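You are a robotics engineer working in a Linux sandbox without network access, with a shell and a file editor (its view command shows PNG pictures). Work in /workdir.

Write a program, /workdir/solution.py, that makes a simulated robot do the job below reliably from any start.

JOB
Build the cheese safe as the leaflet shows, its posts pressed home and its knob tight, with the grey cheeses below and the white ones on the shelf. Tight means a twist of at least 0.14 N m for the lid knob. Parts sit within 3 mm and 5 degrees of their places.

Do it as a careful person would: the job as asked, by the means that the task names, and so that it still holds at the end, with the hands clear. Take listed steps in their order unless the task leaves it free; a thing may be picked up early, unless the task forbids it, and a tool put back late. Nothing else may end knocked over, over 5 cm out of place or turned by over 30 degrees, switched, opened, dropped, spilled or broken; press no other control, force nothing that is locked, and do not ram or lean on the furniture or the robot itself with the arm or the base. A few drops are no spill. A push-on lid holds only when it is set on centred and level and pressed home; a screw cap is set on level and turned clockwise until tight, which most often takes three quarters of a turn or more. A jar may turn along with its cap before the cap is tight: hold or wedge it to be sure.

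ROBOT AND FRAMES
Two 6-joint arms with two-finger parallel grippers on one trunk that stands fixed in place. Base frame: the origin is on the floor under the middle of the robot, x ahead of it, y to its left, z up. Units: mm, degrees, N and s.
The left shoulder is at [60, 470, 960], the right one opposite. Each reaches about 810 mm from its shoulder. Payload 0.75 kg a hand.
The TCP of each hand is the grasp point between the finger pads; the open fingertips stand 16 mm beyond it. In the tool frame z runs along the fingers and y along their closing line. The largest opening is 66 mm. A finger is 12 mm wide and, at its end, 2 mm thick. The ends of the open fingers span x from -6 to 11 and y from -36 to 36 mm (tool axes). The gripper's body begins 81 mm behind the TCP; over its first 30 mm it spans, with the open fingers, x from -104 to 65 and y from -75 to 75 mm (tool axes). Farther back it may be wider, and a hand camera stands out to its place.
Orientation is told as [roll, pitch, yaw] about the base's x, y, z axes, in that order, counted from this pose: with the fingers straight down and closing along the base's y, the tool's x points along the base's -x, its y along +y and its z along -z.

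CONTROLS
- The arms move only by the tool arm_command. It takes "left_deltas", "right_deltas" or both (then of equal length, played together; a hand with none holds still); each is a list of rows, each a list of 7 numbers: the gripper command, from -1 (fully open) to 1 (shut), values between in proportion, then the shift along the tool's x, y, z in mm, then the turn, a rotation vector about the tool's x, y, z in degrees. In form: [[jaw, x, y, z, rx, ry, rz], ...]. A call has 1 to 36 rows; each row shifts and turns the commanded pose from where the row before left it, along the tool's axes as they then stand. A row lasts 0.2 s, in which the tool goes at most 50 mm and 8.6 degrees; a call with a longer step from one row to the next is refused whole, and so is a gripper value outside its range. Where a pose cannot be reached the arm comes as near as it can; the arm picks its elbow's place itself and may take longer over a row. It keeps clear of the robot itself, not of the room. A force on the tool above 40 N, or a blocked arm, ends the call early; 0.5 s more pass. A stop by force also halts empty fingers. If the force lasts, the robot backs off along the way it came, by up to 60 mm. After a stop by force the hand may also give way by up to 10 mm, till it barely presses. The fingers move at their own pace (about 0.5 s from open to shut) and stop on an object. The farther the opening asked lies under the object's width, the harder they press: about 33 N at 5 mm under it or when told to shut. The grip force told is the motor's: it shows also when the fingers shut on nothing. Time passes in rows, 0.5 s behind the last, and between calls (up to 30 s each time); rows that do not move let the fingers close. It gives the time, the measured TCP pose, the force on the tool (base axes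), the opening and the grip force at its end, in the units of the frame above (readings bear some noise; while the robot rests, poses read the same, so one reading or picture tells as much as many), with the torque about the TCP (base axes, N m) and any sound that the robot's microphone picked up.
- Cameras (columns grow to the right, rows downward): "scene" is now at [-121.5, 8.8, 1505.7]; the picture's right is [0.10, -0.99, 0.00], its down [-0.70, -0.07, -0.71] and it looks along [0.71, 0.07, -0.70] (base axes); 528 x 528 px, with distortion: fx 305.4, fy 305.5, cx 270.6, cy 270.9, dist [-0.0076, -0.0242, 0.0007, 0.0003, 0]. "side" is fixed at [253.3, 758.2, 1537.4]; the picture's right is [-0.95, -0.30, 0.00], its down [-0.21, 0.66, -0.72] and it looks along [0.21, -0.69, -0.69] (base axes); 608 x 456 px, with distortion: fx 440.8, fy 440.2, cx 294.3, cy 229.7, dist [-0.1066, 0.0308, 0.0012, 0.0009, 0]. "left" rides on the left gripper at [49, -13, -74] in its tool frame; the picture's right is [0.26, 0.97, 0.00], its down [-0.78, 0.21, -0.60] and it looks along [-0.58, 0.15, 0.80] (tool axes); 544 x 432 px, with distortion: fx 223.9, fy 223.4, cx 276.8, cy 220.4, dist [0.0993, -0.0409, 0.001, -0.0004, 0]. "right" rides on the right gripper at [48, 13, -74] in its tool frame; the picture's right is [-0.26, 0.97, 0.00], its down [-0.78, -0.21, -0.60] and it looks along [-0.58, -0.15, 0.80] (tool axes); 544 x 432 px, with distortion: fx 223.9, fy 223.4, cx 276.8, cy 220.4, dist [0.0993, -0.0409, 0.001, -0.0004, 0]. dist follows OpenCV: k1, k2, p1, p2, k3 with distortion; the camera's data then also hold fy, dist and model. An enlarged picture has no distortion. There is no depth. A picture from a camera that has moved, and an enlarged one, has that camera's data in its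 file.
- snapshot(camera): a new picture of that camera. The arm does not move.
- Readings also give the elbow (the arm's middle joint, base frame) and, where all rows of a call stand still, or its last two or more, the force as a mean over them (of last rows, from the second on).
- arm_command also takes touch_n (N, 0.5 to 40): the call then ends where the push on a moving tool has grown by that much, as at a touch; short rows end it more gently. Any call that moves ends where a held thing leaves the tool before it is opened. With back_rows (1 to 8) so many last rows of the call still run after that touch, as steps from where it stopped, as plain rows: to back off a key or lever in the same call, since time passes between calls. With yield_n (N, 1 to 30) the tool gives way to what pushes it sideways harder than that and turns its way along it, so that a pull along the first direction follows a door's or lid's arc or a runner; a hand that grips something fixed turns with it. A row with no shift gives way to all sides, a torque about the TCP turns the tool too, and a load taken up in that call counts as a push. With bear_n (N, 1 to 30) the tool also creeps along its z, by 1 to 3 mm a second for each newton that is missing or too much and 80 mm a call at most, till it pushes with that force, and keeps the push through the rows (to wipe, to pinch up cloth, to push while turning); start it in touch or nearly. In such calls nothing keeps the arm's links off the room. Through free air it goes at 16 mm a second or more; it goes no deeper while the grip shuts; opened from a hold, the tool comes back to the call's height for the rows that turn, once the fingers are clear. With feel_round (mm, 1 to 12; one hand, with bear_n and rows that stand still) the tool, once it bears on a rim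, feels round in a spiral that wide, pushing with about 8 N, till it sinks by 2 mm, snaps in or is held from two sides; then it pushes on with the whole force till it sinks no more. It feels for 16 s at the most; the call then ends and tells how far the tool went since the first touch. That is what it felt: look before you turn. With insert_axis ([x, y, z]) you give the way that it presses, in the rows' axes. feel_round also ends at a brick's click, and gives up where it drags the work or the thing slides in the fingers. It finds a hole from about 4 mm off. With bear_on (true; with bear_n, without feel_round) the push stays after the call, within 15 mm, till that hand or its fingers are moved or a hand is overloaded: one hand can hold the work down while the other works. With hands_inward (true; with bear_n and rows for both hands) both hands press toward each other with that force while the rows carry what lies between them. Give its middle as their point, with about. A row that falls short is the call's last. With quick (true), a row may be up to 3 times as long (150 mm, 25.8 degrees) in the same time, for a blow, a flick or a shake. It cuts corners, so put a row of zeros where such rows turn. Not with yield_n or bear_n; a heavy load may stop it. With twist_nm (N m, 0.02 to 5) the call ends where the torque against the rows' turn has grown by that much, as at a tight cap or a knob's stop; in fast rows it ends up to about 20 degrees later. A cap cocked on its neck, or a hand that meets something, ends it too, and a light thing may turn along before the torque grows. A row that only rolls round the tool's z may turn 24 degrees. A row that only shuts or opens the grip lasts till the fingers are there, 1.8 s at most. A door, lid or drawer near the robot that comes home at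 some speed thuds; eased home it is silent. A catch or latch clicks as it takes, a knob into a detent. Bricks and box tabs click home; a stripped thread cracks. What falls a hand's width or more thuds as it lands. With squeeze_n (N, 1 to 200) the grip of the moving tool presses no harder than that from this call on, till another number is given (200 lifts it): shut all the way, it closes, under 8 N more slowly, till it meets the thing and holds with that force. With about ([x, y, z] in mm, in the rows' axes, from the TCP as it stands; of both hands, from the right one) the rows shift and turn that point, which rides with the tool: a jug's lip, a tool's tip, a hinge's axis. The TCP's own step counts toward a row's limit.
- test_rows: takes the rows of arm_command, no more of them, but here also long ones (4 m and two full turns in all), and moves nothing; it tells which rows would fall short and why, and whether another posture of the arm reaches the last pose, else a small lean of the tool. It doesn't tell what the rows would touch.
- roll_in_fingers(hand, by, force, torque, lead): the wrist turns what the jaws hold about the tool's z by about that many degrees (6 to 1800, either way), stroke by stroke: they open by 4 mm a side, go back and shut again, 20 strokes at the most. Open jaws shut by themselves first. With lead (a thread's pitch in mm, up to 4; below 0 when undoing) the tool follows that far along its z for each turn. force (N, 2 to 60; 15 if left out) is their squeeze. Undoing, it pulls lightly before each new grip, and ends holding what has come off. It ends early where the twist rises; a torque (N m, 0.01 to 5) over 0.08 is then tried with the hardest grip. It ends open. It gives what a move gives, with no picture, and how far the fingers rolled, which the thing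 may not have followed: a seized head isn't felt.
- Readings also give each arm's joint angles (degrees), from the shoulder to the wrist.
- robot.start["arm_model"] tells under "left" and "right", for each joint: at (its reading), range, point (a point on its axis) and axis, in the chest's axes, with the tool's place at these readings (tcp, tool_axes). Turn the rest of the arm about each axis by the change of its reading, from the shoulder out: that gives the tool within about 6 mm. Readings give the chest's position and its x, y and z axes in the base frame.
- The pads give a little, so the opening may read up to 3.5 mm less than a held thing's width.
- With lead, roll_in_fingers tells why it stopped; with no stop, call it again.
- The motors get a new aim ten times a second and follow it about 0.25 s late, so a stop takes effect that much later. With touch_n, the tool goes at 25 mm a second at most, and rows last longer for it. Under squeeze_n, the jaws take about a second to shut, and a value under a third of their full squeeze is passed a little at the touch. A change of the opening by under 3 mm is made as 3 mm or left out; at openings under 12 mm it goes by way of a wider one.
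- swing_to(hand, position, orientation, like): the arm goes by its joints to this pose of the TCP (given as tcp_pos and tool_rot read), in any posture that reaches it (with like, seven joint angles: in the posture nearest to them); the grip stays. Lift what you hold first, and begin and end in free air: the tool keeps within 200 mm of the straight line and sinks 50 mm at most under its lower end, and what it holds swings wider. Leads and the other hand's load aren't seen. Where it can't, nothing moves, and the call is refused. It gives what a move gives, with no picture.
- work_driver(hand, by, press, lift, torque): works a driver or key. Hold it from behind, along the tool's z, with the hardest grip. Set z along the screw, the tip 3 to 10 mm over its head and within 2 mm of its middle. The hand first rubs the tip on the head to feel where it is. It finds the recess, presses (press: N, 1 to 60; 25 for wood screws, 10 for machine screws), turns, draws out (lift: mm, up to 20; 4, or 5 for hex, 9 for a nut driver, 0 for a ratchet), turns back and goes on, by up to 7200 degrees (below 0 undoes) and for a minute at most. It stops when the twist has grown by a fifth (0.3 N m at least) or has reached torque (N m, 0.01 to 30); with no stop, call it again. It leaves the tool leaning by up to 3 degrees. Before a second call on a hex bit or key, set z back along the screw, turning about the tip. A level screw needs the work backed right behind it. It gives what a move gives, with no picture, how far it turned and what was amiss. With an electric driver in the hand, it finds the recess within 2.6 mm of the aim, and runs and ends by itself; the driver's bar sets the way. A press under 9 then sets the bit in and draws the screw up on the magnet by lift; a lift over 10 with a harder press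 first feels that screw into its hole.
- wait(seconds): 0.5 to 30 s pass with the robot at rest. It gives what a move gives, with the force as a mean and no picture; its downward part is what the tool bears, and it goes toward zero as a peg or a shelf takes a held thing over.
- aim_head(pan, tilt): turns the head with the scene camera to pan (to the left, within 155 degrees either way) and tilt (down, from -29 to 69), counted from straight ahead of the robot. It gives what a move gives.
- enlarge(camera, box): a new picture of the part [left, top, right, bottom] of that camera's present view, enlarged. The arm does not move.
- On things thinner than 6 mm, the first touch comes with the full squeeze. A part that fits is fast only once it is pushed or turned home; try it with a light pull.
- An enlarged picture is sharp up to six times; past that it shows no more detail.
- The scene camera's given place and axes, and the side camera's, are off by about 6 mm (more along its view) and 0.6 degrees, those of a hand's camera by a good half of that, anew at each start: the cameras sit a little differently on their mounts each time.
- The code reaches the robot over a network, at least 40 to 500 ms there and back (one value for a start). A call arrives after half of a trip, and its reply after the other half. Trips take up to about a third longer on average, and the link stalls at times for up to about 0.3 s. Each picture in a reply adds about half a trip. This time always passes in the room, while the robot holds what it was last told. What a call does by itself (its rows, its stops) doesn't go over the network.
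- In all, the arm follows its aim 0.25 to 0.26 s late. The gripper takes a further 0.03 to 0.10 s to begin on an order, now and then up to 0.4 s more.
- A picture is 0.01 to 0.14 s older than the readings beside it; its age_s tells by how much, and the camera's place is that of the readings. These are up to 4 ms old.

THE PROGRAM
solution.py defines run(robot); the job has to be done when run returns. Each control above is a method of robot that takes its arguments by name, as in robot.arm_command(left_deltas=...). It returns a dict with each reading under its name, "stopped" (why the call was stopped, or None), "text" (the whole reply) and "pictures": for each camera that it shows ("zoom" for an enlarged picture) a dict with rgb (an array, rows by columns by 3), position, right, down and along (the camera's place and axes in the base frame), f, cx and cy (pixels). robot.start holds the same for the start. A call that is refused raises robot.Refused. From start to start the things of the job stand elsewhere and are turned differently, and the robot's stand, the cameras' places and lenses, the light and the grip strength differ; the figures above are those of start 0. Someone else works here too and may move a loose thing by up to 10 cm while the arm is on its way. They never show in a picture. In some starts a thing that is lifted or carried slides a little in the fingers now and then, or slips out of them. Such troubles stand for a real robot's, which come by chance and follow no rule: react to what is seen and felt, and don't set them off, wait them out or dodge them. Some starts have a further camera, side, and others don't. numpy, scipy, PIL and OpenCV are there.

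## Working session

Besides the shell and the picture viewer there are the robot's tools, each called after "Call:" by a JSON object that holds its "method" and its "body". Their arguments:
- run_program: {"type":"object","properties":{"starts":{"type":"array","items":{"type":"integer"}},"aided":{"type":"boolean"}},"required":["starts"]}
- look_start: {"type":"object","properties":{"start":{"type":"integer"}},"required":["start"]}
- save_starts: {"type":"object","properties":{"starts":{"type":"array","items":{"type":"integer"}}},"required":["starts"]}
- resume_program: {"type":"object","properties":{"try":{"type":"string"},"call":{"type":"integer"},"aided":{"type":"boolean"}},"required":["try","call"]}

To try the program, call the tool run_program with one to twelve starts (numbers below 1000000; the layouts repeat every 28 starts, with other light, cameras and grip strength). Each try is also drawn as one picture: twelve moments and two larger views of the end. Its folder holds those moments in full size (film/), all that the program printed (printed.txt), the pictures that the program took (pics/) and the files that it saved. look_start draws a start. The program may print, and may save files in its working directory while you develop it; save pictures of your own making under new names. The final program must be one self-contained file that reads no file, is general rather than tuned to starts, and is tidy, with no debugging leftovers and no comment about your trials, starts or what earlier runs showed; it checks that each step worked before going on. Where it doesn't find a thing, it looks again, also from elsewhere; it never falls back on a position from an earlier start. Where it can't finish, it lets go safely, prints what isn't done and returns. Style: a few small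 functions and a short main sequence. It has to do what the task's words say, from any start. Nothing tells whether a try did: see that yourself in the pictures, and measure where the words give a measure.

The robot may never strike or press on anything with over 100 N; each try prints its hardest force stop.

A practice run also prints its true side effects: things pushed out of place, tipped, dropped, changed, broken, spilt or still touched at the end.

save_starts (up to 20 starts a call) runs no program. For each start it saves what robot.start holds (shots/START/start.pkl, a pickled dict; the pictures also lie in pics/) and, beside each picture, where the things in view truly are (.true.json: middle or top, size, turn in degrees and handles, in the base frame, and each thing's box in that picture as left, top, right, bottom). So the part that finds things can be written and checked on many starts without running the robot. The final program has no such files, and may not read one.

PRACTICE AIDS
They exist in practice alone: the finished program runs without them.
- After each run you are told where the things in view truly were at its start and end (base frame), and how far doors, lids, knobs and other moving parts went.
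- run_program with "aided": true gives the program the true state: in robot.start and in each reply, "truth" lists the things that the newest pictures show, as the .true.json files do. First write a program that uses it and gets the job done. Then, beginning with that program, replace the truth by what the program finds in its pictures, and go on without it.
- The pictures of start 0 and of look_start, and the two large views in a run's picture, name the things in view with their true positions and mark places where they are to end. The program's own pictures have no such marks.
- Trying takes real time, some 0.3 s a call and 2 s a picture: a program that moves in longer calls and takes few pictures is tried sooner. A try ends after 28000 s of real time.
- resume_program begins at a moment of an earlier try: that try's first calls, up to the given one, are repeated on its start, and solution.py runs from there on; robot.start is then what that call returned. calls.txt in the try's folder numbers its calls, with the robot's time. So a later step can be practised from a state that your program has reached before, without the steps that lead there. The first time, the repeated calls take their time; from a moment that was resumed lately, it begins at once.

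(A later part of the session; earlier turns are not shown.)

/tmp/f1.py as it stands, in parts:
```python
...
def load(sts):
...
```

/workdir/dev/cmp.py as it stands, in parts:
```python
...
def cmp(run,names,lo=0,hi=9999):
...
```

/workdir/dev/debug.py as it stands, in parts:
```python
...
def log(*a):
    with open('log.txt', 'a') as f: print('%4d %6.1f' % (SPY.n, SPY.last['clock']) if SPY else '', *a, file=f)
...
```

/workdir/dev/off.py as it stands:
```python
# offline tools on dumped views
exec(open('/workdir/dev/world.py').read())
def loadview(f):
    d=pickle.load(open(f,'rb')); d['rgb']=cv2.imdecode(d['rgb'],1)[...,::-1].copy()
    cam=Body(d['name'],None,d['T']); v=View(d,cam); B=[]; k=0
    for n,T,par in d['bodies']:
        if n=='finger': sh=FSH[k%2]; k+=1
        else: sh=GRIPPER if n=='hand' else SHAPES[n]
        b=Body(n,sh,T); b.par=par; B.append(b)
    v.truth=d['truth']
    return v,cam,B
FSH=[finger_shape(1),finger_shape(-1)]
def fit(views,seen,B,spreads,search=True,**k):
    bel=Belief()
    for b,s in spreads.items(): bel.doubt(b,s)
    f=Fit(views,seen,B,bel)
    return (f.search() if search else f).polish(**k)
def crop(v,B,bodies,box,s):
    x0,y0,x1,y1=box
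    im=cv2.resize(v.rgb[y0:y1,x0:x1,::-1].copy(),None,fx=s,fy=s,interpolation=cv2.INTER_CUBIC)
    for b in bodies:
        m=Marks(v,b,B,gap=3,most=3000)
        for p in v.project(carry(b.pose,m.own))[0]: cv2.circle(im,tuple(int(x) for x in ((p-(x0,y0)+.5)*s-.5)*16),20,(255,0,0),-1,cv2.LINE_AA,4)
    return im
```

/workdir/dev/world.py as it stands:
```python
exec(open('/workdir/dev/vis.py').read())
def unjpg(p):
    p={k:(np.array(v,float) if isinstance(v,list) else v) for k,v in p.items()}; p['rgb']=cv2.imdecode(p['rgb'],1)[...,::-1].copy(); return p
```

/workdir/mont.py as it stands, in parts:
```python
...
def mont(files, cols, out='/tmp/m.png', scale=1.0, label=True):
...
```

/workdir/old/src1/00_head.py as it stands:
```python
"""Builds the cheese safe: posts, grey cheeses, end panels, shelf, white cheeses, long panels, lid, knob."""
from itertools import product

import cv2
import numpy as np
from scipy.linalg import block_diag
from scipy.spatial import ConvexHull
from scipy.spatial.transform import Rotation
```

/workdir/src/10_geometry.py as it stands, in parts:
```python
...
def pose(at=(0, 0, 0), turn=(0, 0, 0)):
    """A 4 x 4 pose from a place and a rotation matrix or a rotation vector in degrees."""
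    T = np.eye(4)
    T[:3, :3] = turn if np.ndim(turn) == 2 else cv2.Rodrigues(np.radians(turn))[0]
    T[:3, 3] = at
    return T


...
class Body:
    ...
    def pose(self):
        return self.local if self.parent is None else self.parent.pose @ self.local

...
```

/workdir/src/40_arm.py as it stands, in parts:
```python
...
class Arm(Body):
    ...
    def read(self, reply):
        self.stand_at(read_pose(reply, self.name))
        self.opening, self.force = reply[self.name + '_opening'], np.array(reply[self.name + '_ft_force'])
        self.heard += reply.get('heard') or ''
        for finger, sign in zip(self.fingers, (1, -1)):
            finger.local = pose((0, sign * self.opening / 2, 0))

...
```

View /tmp/m.png

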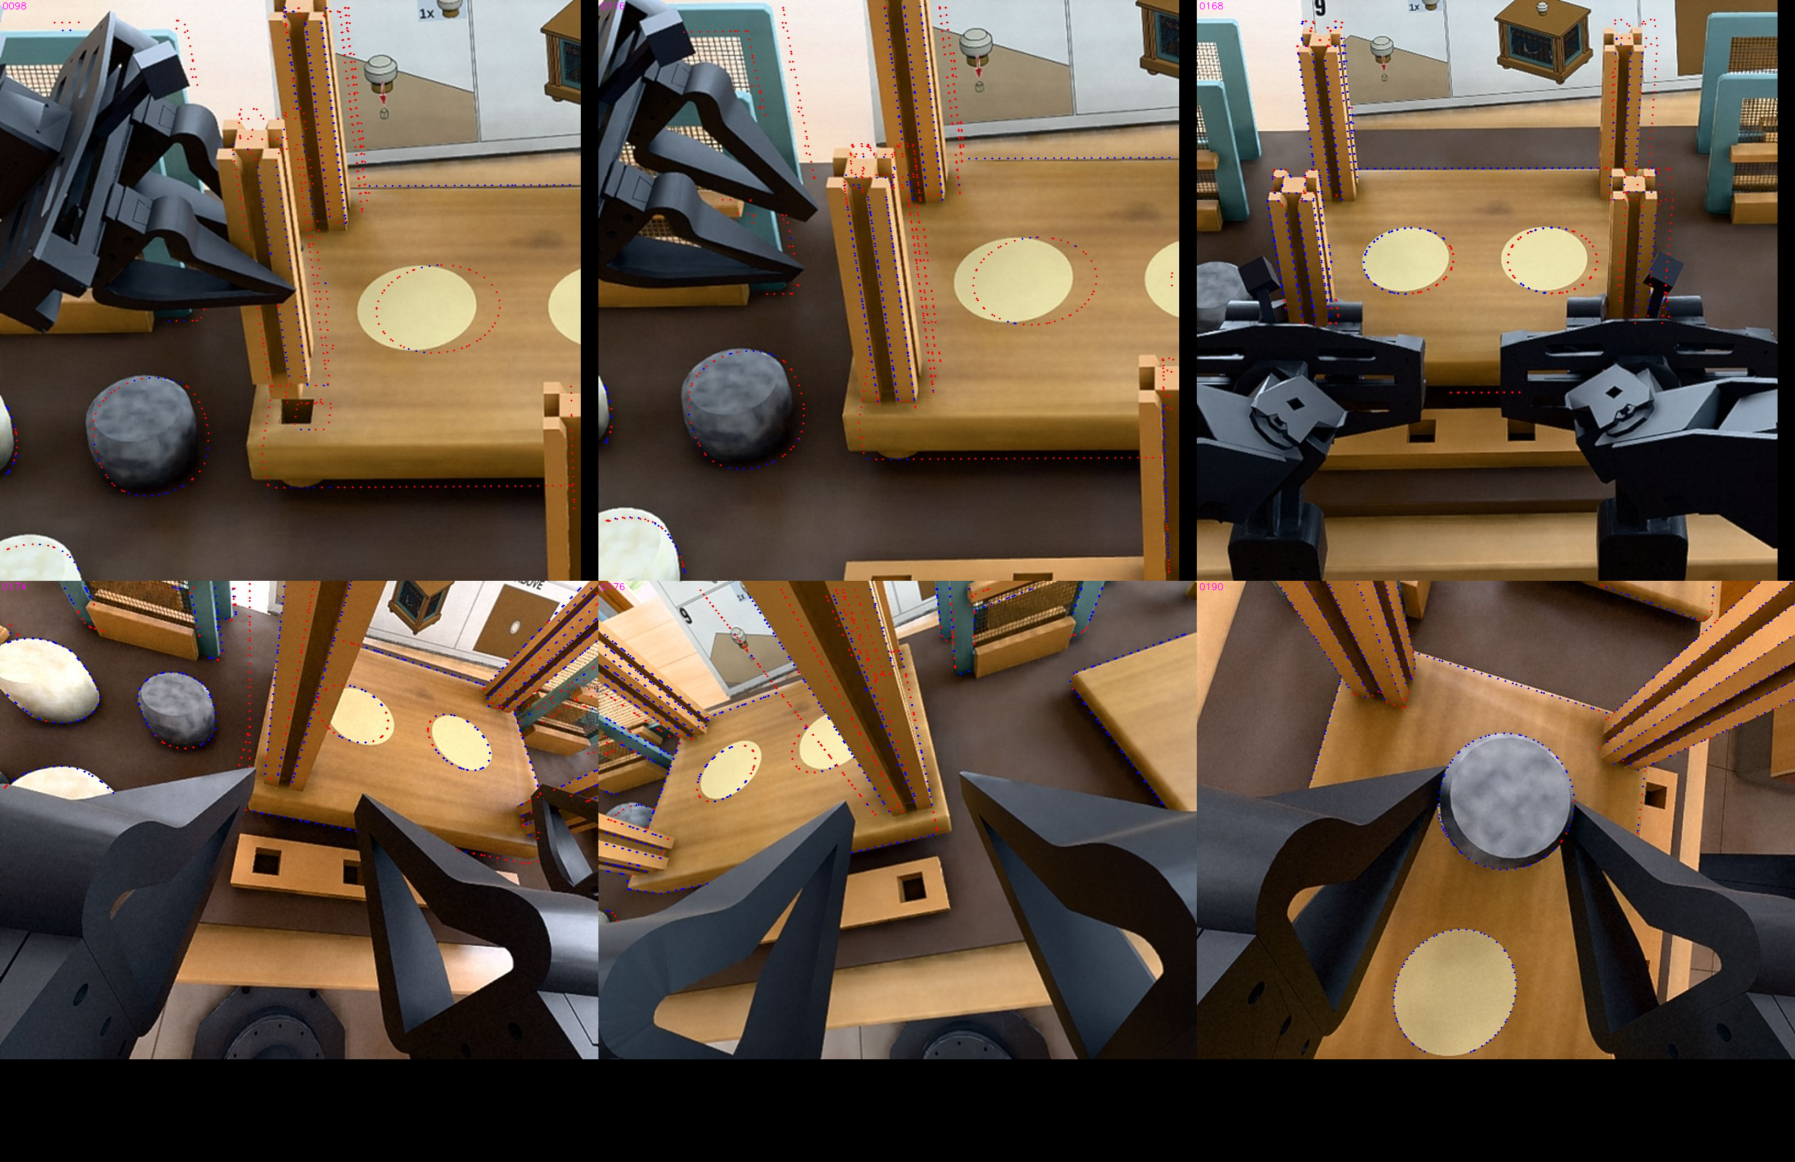

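```bash
cd /workdir && grep -h TILES runs/016_start{0,2,3,6}/log.txt | cut -c1-260; python3 - <<'E'
import json,glob
for f in sorted(glob.glob('runs/016_start3/pics/*zoom.json'))[:3]+['runs/016_start3/pics/000_scene.json']: print(open(f).read()[:500])
E
grep -h "STATE" runs/016_start*/log.txt | grep "offs \[0. 0. 0. 0. 0. 0.\] \[0" | cut -c100-200
```

```text
  10   20.4 TILES [(874.0, 798.9, 195.9, (528, 528, 3)), (913.8, 283.9, 194.6, (528, 528, 3)), (883.9, -235.7, 195.5, (528, 528, 3))]
 210  423.6 TILES [(874.0, 798.9, 192.9, (528, 528, 3)), (913.8, 283.9, 191.8, (528, 528, 3)), (883.9, -235.7, 192.5, (528, 528, 3))]
   9   18.5 TILES [(893.0, 800.0, 300.0, (528, 528, 3)), (930.0, 283.8, 299.9, (528, 528, 3)), (902.7, -236.5, 300.2, (528, 528, 3))]
 187  398.7 TILES [(893.4, 800.1, 297.1, (528, 528, 3)), (930.0, 283.8, 296.8, (528, 528, 3)), (902.7, -236.5, 297.2, (528, 528, 3))]
  10   21.1 TILES [(890.7, 798.0, 110.3, (528, 528, 3)), (933.7, 283.9, 107.5, (528, 528, 3)), (901.5, -235.2, 109.4, (528, 528, 3))]
  10   20.6 TILES [(826.8, 795.8, 353.3, (528, 528, 3)), (873.6, 283.9, 354.0, (528, 528, 3)), (838.1, -233.3, 353.6, (528, 528, 3))]
{"position": [-117.3, -2.3, 1513.1], "right": [-0.0259, -0.9997, 0.0], "down": [-0.637, 0.0165, -0.7707], "along": [0.7704, -0.02, -0.6373], "f": 890.7, "cx": 798.0, "cy": 110.3, "age_s": 0.041}
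{"position": [-117.3, -2.3, 1513.1], "right": [-0.0259, -0.9997, 0.0], "down": [-0.637, 0.0165, -0.7707], "along": [0.7704, -0.02, -0.6373], "f": 933.7, "cx": 283.9, "cy": 107.5, "age_s": 0.019}
{"position": [-117.3, -2.3, 1513.1], "right": [-0.0259, -0.9997, 0.0], "down": [-0.637, 0.0165, -0.7707], "along": [0.7704, -0.02, -0.6373], "f": 901.5, "cx": -235.2, "cy": 109.4, "age_s": 0.03}
{"position": [-117.3, -2.3, 1513.1], "right": [-0.0259, -0.9997, 0.0], "down": [-0.637, 0.0165, -0.7707], "along": [0.7704, -0.02, -0.6373], "f": 312.3, "cx": 270.6, "cy": 270.9, "fy": 312.4, "dist": [-0.0076, -0.0242, 0.0007, 0.0003, 0], "model": "radial", "age_s": 0.042}
. 0. 0.] eye [-7.89  1.43 21.76  0.34 -0.47 -0.32] table 786.5
. 0. 0.] eye [-9.9  -0.4  38.67  0.11 -0.32  0.32] table 787.4
. 0. 0.] eye [-5.11  2.96 44.2   0.84 -0.34  0.06] table 789.4
. 0. 0.] eye [-1.54  2.45 34.99 -0.37 -0.99  0.07] table 788.1
. 0. 0.] eye [ 2.89  1.86 24.29 -0.92 -0.6  -0.26] table 786.7
. 0. 0.] eye [-7.34  1.92 49.85 -0.09 -0.95 -0.19] table 788.8
. 0. 0.] eye [-6.76 -4.98 42.55 -0.16 -0.38  0.07] table 787.7
. 0. 0.] eye [-8.    0.73 63.45  0.16 -0.65  0.13] table 789.4
```

```bash
cd /workdir
mkdir -p pano; cat > /tmp/a.py <<'E'
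exec(open('/workdir/dev/off.py').read())
import re,os
for d in sorted(glob.glob('runs/016_*')):
    tiles=[eval(l.split('TILES')[1]) for l in open(d+'/log.txt') if 'TILES' in l]
    for T,f in zip(tiles,[d+'/pano/start.pkl']+sorted(glob.glob(d+'/pano/moved*'))):
        p=pickle.load(open(f,'rb')); im=cv2.imdecode(p['rgb'],1); out=np.zeros_like(im)
        F,cx,cy=T[1][0],T[1][1]+528,T[1][2]
        for k in (0,2,1):
            s=F/T[k][0]; cv2.warpAffine(im[:,528*k:528*k+528].copy(),np.array([[s,0,cx-s*T[k][1]],[0,s,cy-s*T[k][2]]]),(1584,528),out,cv2.INTER_LINEAR,cv2.BORDER_TRANSPARENT)
        p.update(rgb=cv2.imencode('.png',out)[1],f=F,cx=cx,cy=cy,T=p['head'])
        pickle.dump(p,open('pano/%s_%s'%(d[5:],os.path.basename(f)),'wb'))
ims=[cv2.imdecode(pickle.load(open(f,'rb'))['rgb'],1) for f in sorted(glob.glob('pano/*.pkl'))]
print(sorted(glob.glob('pano/*.pkl')))
mont([ims[i] for i in (1,2,4,6,7,9)],2,scale=.6)
E
python3 /tmp/a.py
```

```text
['pano/016_start0_moved207.pkl', 'pano/016_start0_start.pkl', 'pano/016_start1_start.pkl', 'pano/016_start22_start.pkl', 'pano/016_start2_moved184.pkl', 'pano/016_start2_start.pkl', 'pano/016_start3_start.pkl', 'pano/016_start4_start.pkl', 'pano/016_start6_start.pkl', 'pano/016_start7_start.pkl']
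```

View /tmp/m.png

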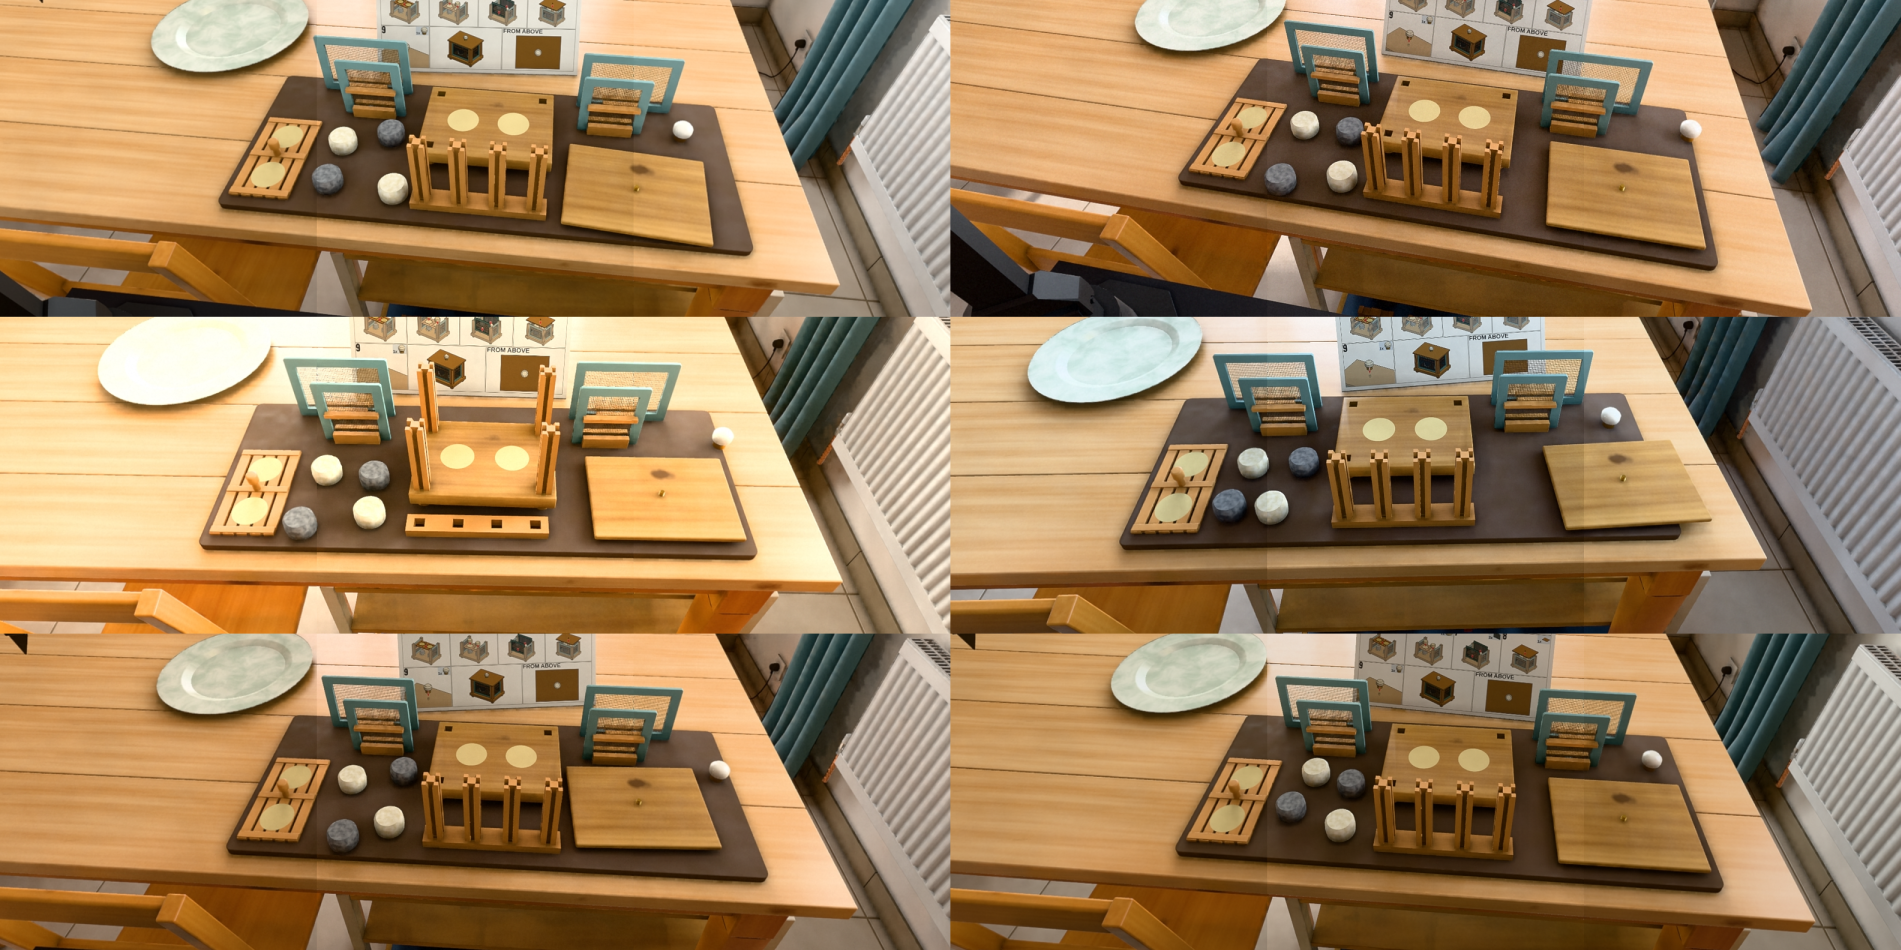

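```bash
cd /workdir; ls; wc -l src/* dev/*; cat mk.sh
```

```text
dev
mk.sh
mont.py
old
pano
pics
runs
shots
solution.py
src
start0
   17 src/00_head.py
  189 src/10_geometry.py
   78 src/20_shapes.py
  242 src/30_vision.py
  202 src/40_arm.py
  106 src/50_plan.py
  100 src/60_bench.py
  105 src/70_kinds.py
  191 src/80_skills.py
    2 src/90_main.py
   18 dev/cmp.py
  125 dev/debug.py
   34 dev/ex.py
   47 dev/exp.py
   98 dev/feas.py
   15 dev/geo.py
   24 dev/off.py
   47 dev/plans.py
   17 dev/plot.py
   27 dev/shapefit.py
   27 dev/vis.py
    3 dev/world.py
 1714 total
#!/bin/bash
# mk.sh [appendix files]: builds solution.py
cd /workdir; cat src/*.py "$@" > solution.py; python3 -c "exec(open('solution.py').read())"
```

```bash
cd /workdir; cat src/00_head.py src/10_geometry.py src/20_shapes.py
```

```text
"""Builds the cheese safe: posts, grey cheeses, end panels, shelf, white cheeses, long panels, lid, knob.

Every part is a known shape. The shapes are fitted to the edges in the cameras' pictures, which gives the
parts' poses and the hands' true poses. Grips and ways are chosen by reach and clearance, and the joints'
sag and friction are learnt as the arms move. Units: mm, degrees, N.
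"""
from itertools import product

import cv2
import numpy as np
from scipy.spatial import ConvexHull
from scipy.spatial.transform import Rotation


class Trouble(Exception):
    """A step did not work."""

# ---------------------------------------------------------------- geometry

def unit(v):
    return v / np.maximum(np.linalg.norm(v, axis=-1, keepdims=True), 1e-9)


def pose(at=(0, 0, 0), turn=(0, 0, 0)):
    """A 4 x 4 pose from a place and a rotation matrix or a rotation vector in degrees."""
    T = np.eye(4)
    T[:3, :3] = turn if np.ndim(turn) == 2 else cv2.Rodrigues(np.radians(turn))[0]
    T[:3, 3] = at
    return T


def spin(yaw, at=(0, 0, 0)):
    return pose(at, (0, 0, yaw))


def inverse(T):
    return pose(-T[:3, :3].T @ T[:3, 3], T[:3, :3].T)


def step_of(T):
    """The shift and the rotation vector (degrees) of a pose."""
    return np.r_[T[:3, 3], Rotation.from_matrix(T[:3, :3]).as_rotvec(degrees=True)]


def carry(T, points):
    return np.asarray(points, float) @ T[:3, :3].T + T[:3, 3]


def yaw_of(T):
    return np.degrees(np.arctan2(T[1, 0], T[0, 0]))


def lean_of(T):
    return np.degrees(np.arccos(np.clip(T[2, 2], -1, 1)))


def wrap(angle, period=360):
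    return (angle + period / 2) % period - period / 2


def box(xs, ys, zs):
    return np.array(list(product(xs, ys, zs)), float)


def ring(radius, z, x=0, y=0, count=48):
    a = np.linspace(0, 2 * np.pi, count, endpoint=False)
    return np.c_[x + radius * np.cos(a), y + radius * np.sin(a), np.full(count, float(z))]


def lathe(*profile):
    return np.vstack([ring(radius, z) for radius, z in profile])


def rounded(xs, ys, zs, radius):
    ball = unit(box(*[(-1, -.4, 0, .4, 1)] * 3))
    ball = ball[np.abs(box(*[(-1, -.4, 0, .4, 1)] * 3)).max(1) == 1]
    core = box(*[(lo + radius, hi - radius) for lo, hi in (xs, ys, zs)])
    return (core[:, None] + radius * ball).reshape(-1, 3)


def taper(one, two):
    """The corners of a block between two rectangles, each given by its ranges in x and y and its z."""
    return np.stack([box(xs, ys, [z]) for xs, ys, z in (one, two)], 1).reshape(8, 3)


def skin(corners, gap=11):
    """Points spread over the faces of a block with eight corners."""
    corners = corners.reshape(2, 2, 2, 3)
    counts = [int(np.linalg.norm(np.diff(corners, axis=k), axis=-1).max() / gap) + 2 for k in range(3)]
    share = box(*[np.linspace(0, 1, count) for count in counts])
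    share = share[(share % 1 == 0).any(1)]
    return np.einsum('ni,nj,nk,ijkd->nd', *np.stack([1 - share.T, share.T], 2), corners)


def strew(a, b, gap):
    """Points along the segments a-b, with the segments' directions."""
    count = np.ceil(np.linalg.norm(b - a, axis=1) / gap).astype(int)
    which = np.repeat(np.arange(len(a)), count)
    share = (np.arange(len(which)) - np.repeat(np.cumsum(count) - count, count) + .5) / count[which]
    return a[which] + share[:, None] * (b - a)[which], unit(b - a)[which], which


class Block:
    """A convex piece of a thing."""

    def __init__(self, points):
        self.hull = ConvexHull(points)
        self.points = points[self.hull.vertices]
        self.planes = np.unique(self.hull.equations.round(4), axis=0)
        if len(self.planes) > 40:
            normals = unit(box(*[(-1, 0, 1)] * 3))
            normals = np.vstack([normals[normals.any(1)], ring(1, 0, count=24)])
            self.planes = np.c_[normals, -(self.points @ normals.T).max(0)]
        self.middle = (self.points.min(0) + self.points.max(0)) / 2
        self.radius = np.linalg.norm(self.points - self.middle, axis=1).max()

    def gap(self, points):
        return (points @ self.planes[:, :3].T + self.planes[:, 3]).max(-1)

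    def hides(self, eye, points, slack=.15):
        """Which points the block hides from the eye."""
        rays = points - eye
        near = np.linalg.norm(np.cross(unit(rays), self.middle - eye), axis=1) < self.radius
        rate = rays[near] @ self.planes[:, :3].T
        cut = -(self.planes[:, :3] @ eye + self.planes[:, 3] + slack) / np.where(rate == 0, 1e-9, rate)
        enter = np.where(rate < 0, cut, 0).max(1, initial=0)
        near[near] = enter < np.where(rate >= 0, cut, 1).min(1, initial=1)
        return near

    def creases(self):
        """Points on the sharp edges, their directions and the normals of the two faces."""
        hull = self.hull
        face, corner = np.nonzero(hull.neighbors > np.arange(len(hull.neighbors))[:, None])
        one, two = hull.equations[face, :3], hull.equations[hull.neighbors[face, corner], :3]
        sharp = (one * two).sum(1) < .85
        ends = [hull.points[hull.simplices[face, (corner + k) % 3]][sharp] for k in (1, 2)]
        points, ways, which = strew(*ends, .7)
        return points, ways, one[sharp][which], two[sharp][which]


class Shape:
    """Sharp blocks show their edges, soft ones their outline, plain ones only hide things.

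    The solids (ranges in x, y and z, and a radius for the upright edges) are the room that it takes.
    """

    def __init__(self, sharp=(), soft=(), plain=(), drawn=(), solids=()):
        sharp, self.soft, plain = ([Block(b) for b in kind] for kind in (sharp, soft, plain))
        self.blocks, self.solids = sharp + self.soft + plain, solids
        self.points = np.vstack([block.points for block in self.blocks])
        self.bounds = box(*zip(self.points.min(0), self.points.max(0)))
        lines = [strew(loop, np.roll(loop, -1, 0), .7)[:2] for loop in drawn]
        for block in sharp:
            points, ways, one, two = block.creases()
            shut = [self.gap(points + .3 * side) < 0 for side in (one - two, two - one, one + two)]
            real = (shut[0] == shut[1]) & ~shut[2]
            lines.append((points[real], ways[real]))
        self.edges = [np.vstack([line[k] for line in lines] + [np.zeros((0, 3))]) for k in (0, 1)]

    def gap(self, points):
        return np.min([block.gap(points) for block in self.blocks], axis=0)

    def lines(self, eye):
        """The points and directions of the lines that an eye there sees."""
        seen = ~np.any([b.hides(eye, self.edges[0]) for b in self.blocks], axis=0)
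        found = [[part[seen] for part in self.edges]]
        for block in self.soft:
            rays, ahead = block.points - eye, unit(block.middle - eye)
            if (rays @ ahead).min() > 1:
                flat = (rays / (rays @ ahead)[:, None]) @ np.linalg.svd(ahead[None])[2][1:].T
                loop = block.points[ConvexHull(flat).vertices]
                points, ways, _ = strew(loop, np.roll(loop, -1, 0), .7)
                others = [b for b in self.blocks if b is not block]
                seen = ~np.any([b.hides(eye, points, -.3) for b in others] + [np.zeros(len(points))], axis=0)
                found.append((points[seen], ways[seen]))
        return [np.vstack([line[k] for line in found]) for k in (0, 1)]


class Body:
    """A thing or a frame whose pose counts from its parent's."""

    def __init__(self, name, shape=None, local=np.eye(4), parent=None):
        self.name, self.shape, self.local, self.parent = name, shape, local, parent

    @property
    def pose(self):
        return self.local if self.parent is None else self.parent.pose @ self.local

    @property
    def at(self):
        return self.pose[:3, 3]

    def line(self):
        """The body and all that it rides on."""
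        return [self] + (self.parent.line() if self.parent else [])

    def put(self, T, parent):
        self.local, self.parent = inverse(parent.pose) @ T, parent

    def rates(self):
        """Its shift and turn, in its own axes, for a step in each of its six unknowns."""
        return np.eye(6)

    def nudge(self, step):
        self.local = self.local @ pose(step[:3], step[3:])

# ---------------------------------------------------------------- the kit and the gripper

POST_HIGH, TENON, HIGH, POST_X, POST_Y, DISC_Y = 130, 16, 128, 65, 95, 45
BASE_HIGH, LEDGE_HIGH, SHELF_THICK, LID_UNDER, LID_TOP, STUD = 42, 64, 4.6, 6, 16, 10
CORNERS = box((POST_X, -POST_X), (POST_Y, -POST_Y), [0])


def base_shape():
    holes = [corner + 7.3 * np.array([[1, 1, 0], [-1, 1, 0], [-1, -1, 0], [1, -1, 0]]) for corner in CORNERS]
    return Shape(soft=[rounded((-85, 85), (-115, 115), (-25, 0), 3)],
                 drawn=holes + [ring(28, 0, y=y) for y in (-DISC_Y, DISC_Y)],
                 solids=[((-85, 85), (-115, 115), (-BASE_HIGH, 0), 0)])


def post_shape():
    horn = np.vstack([box((3.5, 12), (3.5, 12), (0, POST_HIGH - 6)), box((6, 12), (6, 12), [POST_HIGH])])
    middle = [box((-6, 6), (-6, 6), (0, POST_HIGH - .2)), box((-7, 7), (-7, 7), (-TENON, 0))]
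    return Shape(sharp=[carry(spin(yaw), horn) for yaw in (0, 90, 180, 270)] + middle,
                 solids=[((-12, 12), (-12, 12), (0, POST_HIGH), 0), ((-7, 7), (-7, 7), (-TENON, 0), 0)])


def panel_shape(half, *ledges):
    inner = half - 17
    stile = np.vstack([box((-3, 3), (inner, half - 3), (0, HIGH)), box((-3, 3), (inner, half), (3, HIGH - 3))])
    rails = [box((-3, 3), (-inner, inner), zs) for zs in ((0, 17), (HIGH - 17, HIGH))]
    return Shape(sharp=[stile, stile * (1, -1, 1)] + rails + [box(*ledge) for ledge in ledges],
                 plain=[box((-.3, .3), (-inner, inner), (17, HIGH - 17))],
                 solids=[(*ranges, 0) for ranges in (((-3, 3), (-half, half), (0, HIGH)), *ledges)])


def shelf_shape():
    slats = [box((-90.5, 90.5), (y - 8.2, y + 8.2), (0, 4)) for y in range(-42, 43, 21)]
    battens = [box((x - 6, x + 6), (-50.5, 50.5), (4, 7)) for x in (-84, 0, 84)]
    return Shape(sharp=slats + battens, soft=[lathe((6, 7), (6, 23)), lathe((6, 22), (9, 26), (9, 38), (6, 42))],
                 plain=[lathe((28, 4), (28, SHELF_THICK)) + (x, 0, 0) for x in (-DISC_Y, DISC_Y)],
                 drawn=[ring(28, SHELF_THICK, x=x) for x in (-DISC_Y, DISC_Y)],
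                 solids=[((-90.5, 90.5), (-50.5, 50.5), (0, 6), 0), ((-9, 9), (-9, 9), (0, 42), 9)])


def lid_shape():
    return Shape(soft=[rounded((-85, 85), (-115, 115), (LID_UNDER, LID_TOP), 2), lathe((4, LID_TOP), (4, 25), (3, 26))],
                 solids=[((-85, 85), (-115, 115), (LID_UNDER, LID_TOP - 3), 0)])


def round_shape(*profiles):
    radius, high = np.vstack(profiles).max(0)
    return Shape(soft=[lathe(*profile) for profile in profiles],
                 solids=[((-radius, radius), (-radius, radius), (0, high), radius)])


def holder_shape(*ranges):
    return Shape(plain=[box(*ranges)], solids=[(*ranges, 0)])


CHEESE = round_shape([(20.3, 0), (23, 3), (24.5, 12), (24.5, 20), (23, 29), (20.3, 32)])
SHAPES = {
    'base': base_shape(), 'post': post_shape(), 'shelf': shelf_shape(), 'lid': lid_shape(),
    'end panel': panel_shape(58, ((-12, -3), (-45, 45), (LEDGE_HIGH - 10, LEDGE_HIGH))), 'long panel': panel_shape(88),
    'grey cheese': CHEESE, 'white cheese': CHEESE,
    'knob': round_shape([(10, 0), (10, 11)], [(12.3, 14.3), (17, 19.7), (17, 29.7), (12, 36)]),
    'rack': holder_shape((-11, 11), (-40, 40), (0, 21)), 'stand': holder_shape((-16, 16), (-110, 110), (0, TENON)),
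    'table': holder_shape((300, 1200), (-1000, 1000), (-60, 0))}

WIDEST, TIP = 66, 15.7
FINGER = [taper(((-2, 8.1), (0, 1.5), TIP), ((-20.4, 18), (5.25, 23.9), -35)),
          taper(((-20.4, 18), (5.25, 23.9), -35), ((-28, 30), (6, 29), -56)), box((-26, 28), (6, 24), (-81, -56))]
PALM = [box((-28, 28), (-75, 75), (-104, -80)), box((-58, 28), (-21, 21), (-136, -104)),
        taper(((-104, -60), (-31, 31), -96), ((-100, -56), (-31, 31), -132))]
GRIPPER = Shape(plain=PALM + [lathe((36, -220), (36, -136))],
                solids=[((-104, 66), (-35, 35), (-220, -72), 0), ((-30, 30), (-75, 75), (-104, TIP), 0)])
FINGER_SKIN = np.vstack([skin(block, 10) for block in FINGER])
PALM_SKIN = np.vstack([skin(block, 14) for block in PALM + [box((44, 66), (-23, 23), (-95, -72))]])


def finger_shape(side):
    blocks = [block * (1, side, 1) for block in FINGER]
    return Shape(soft=blocks[:1], plain=blocks[1:])
```

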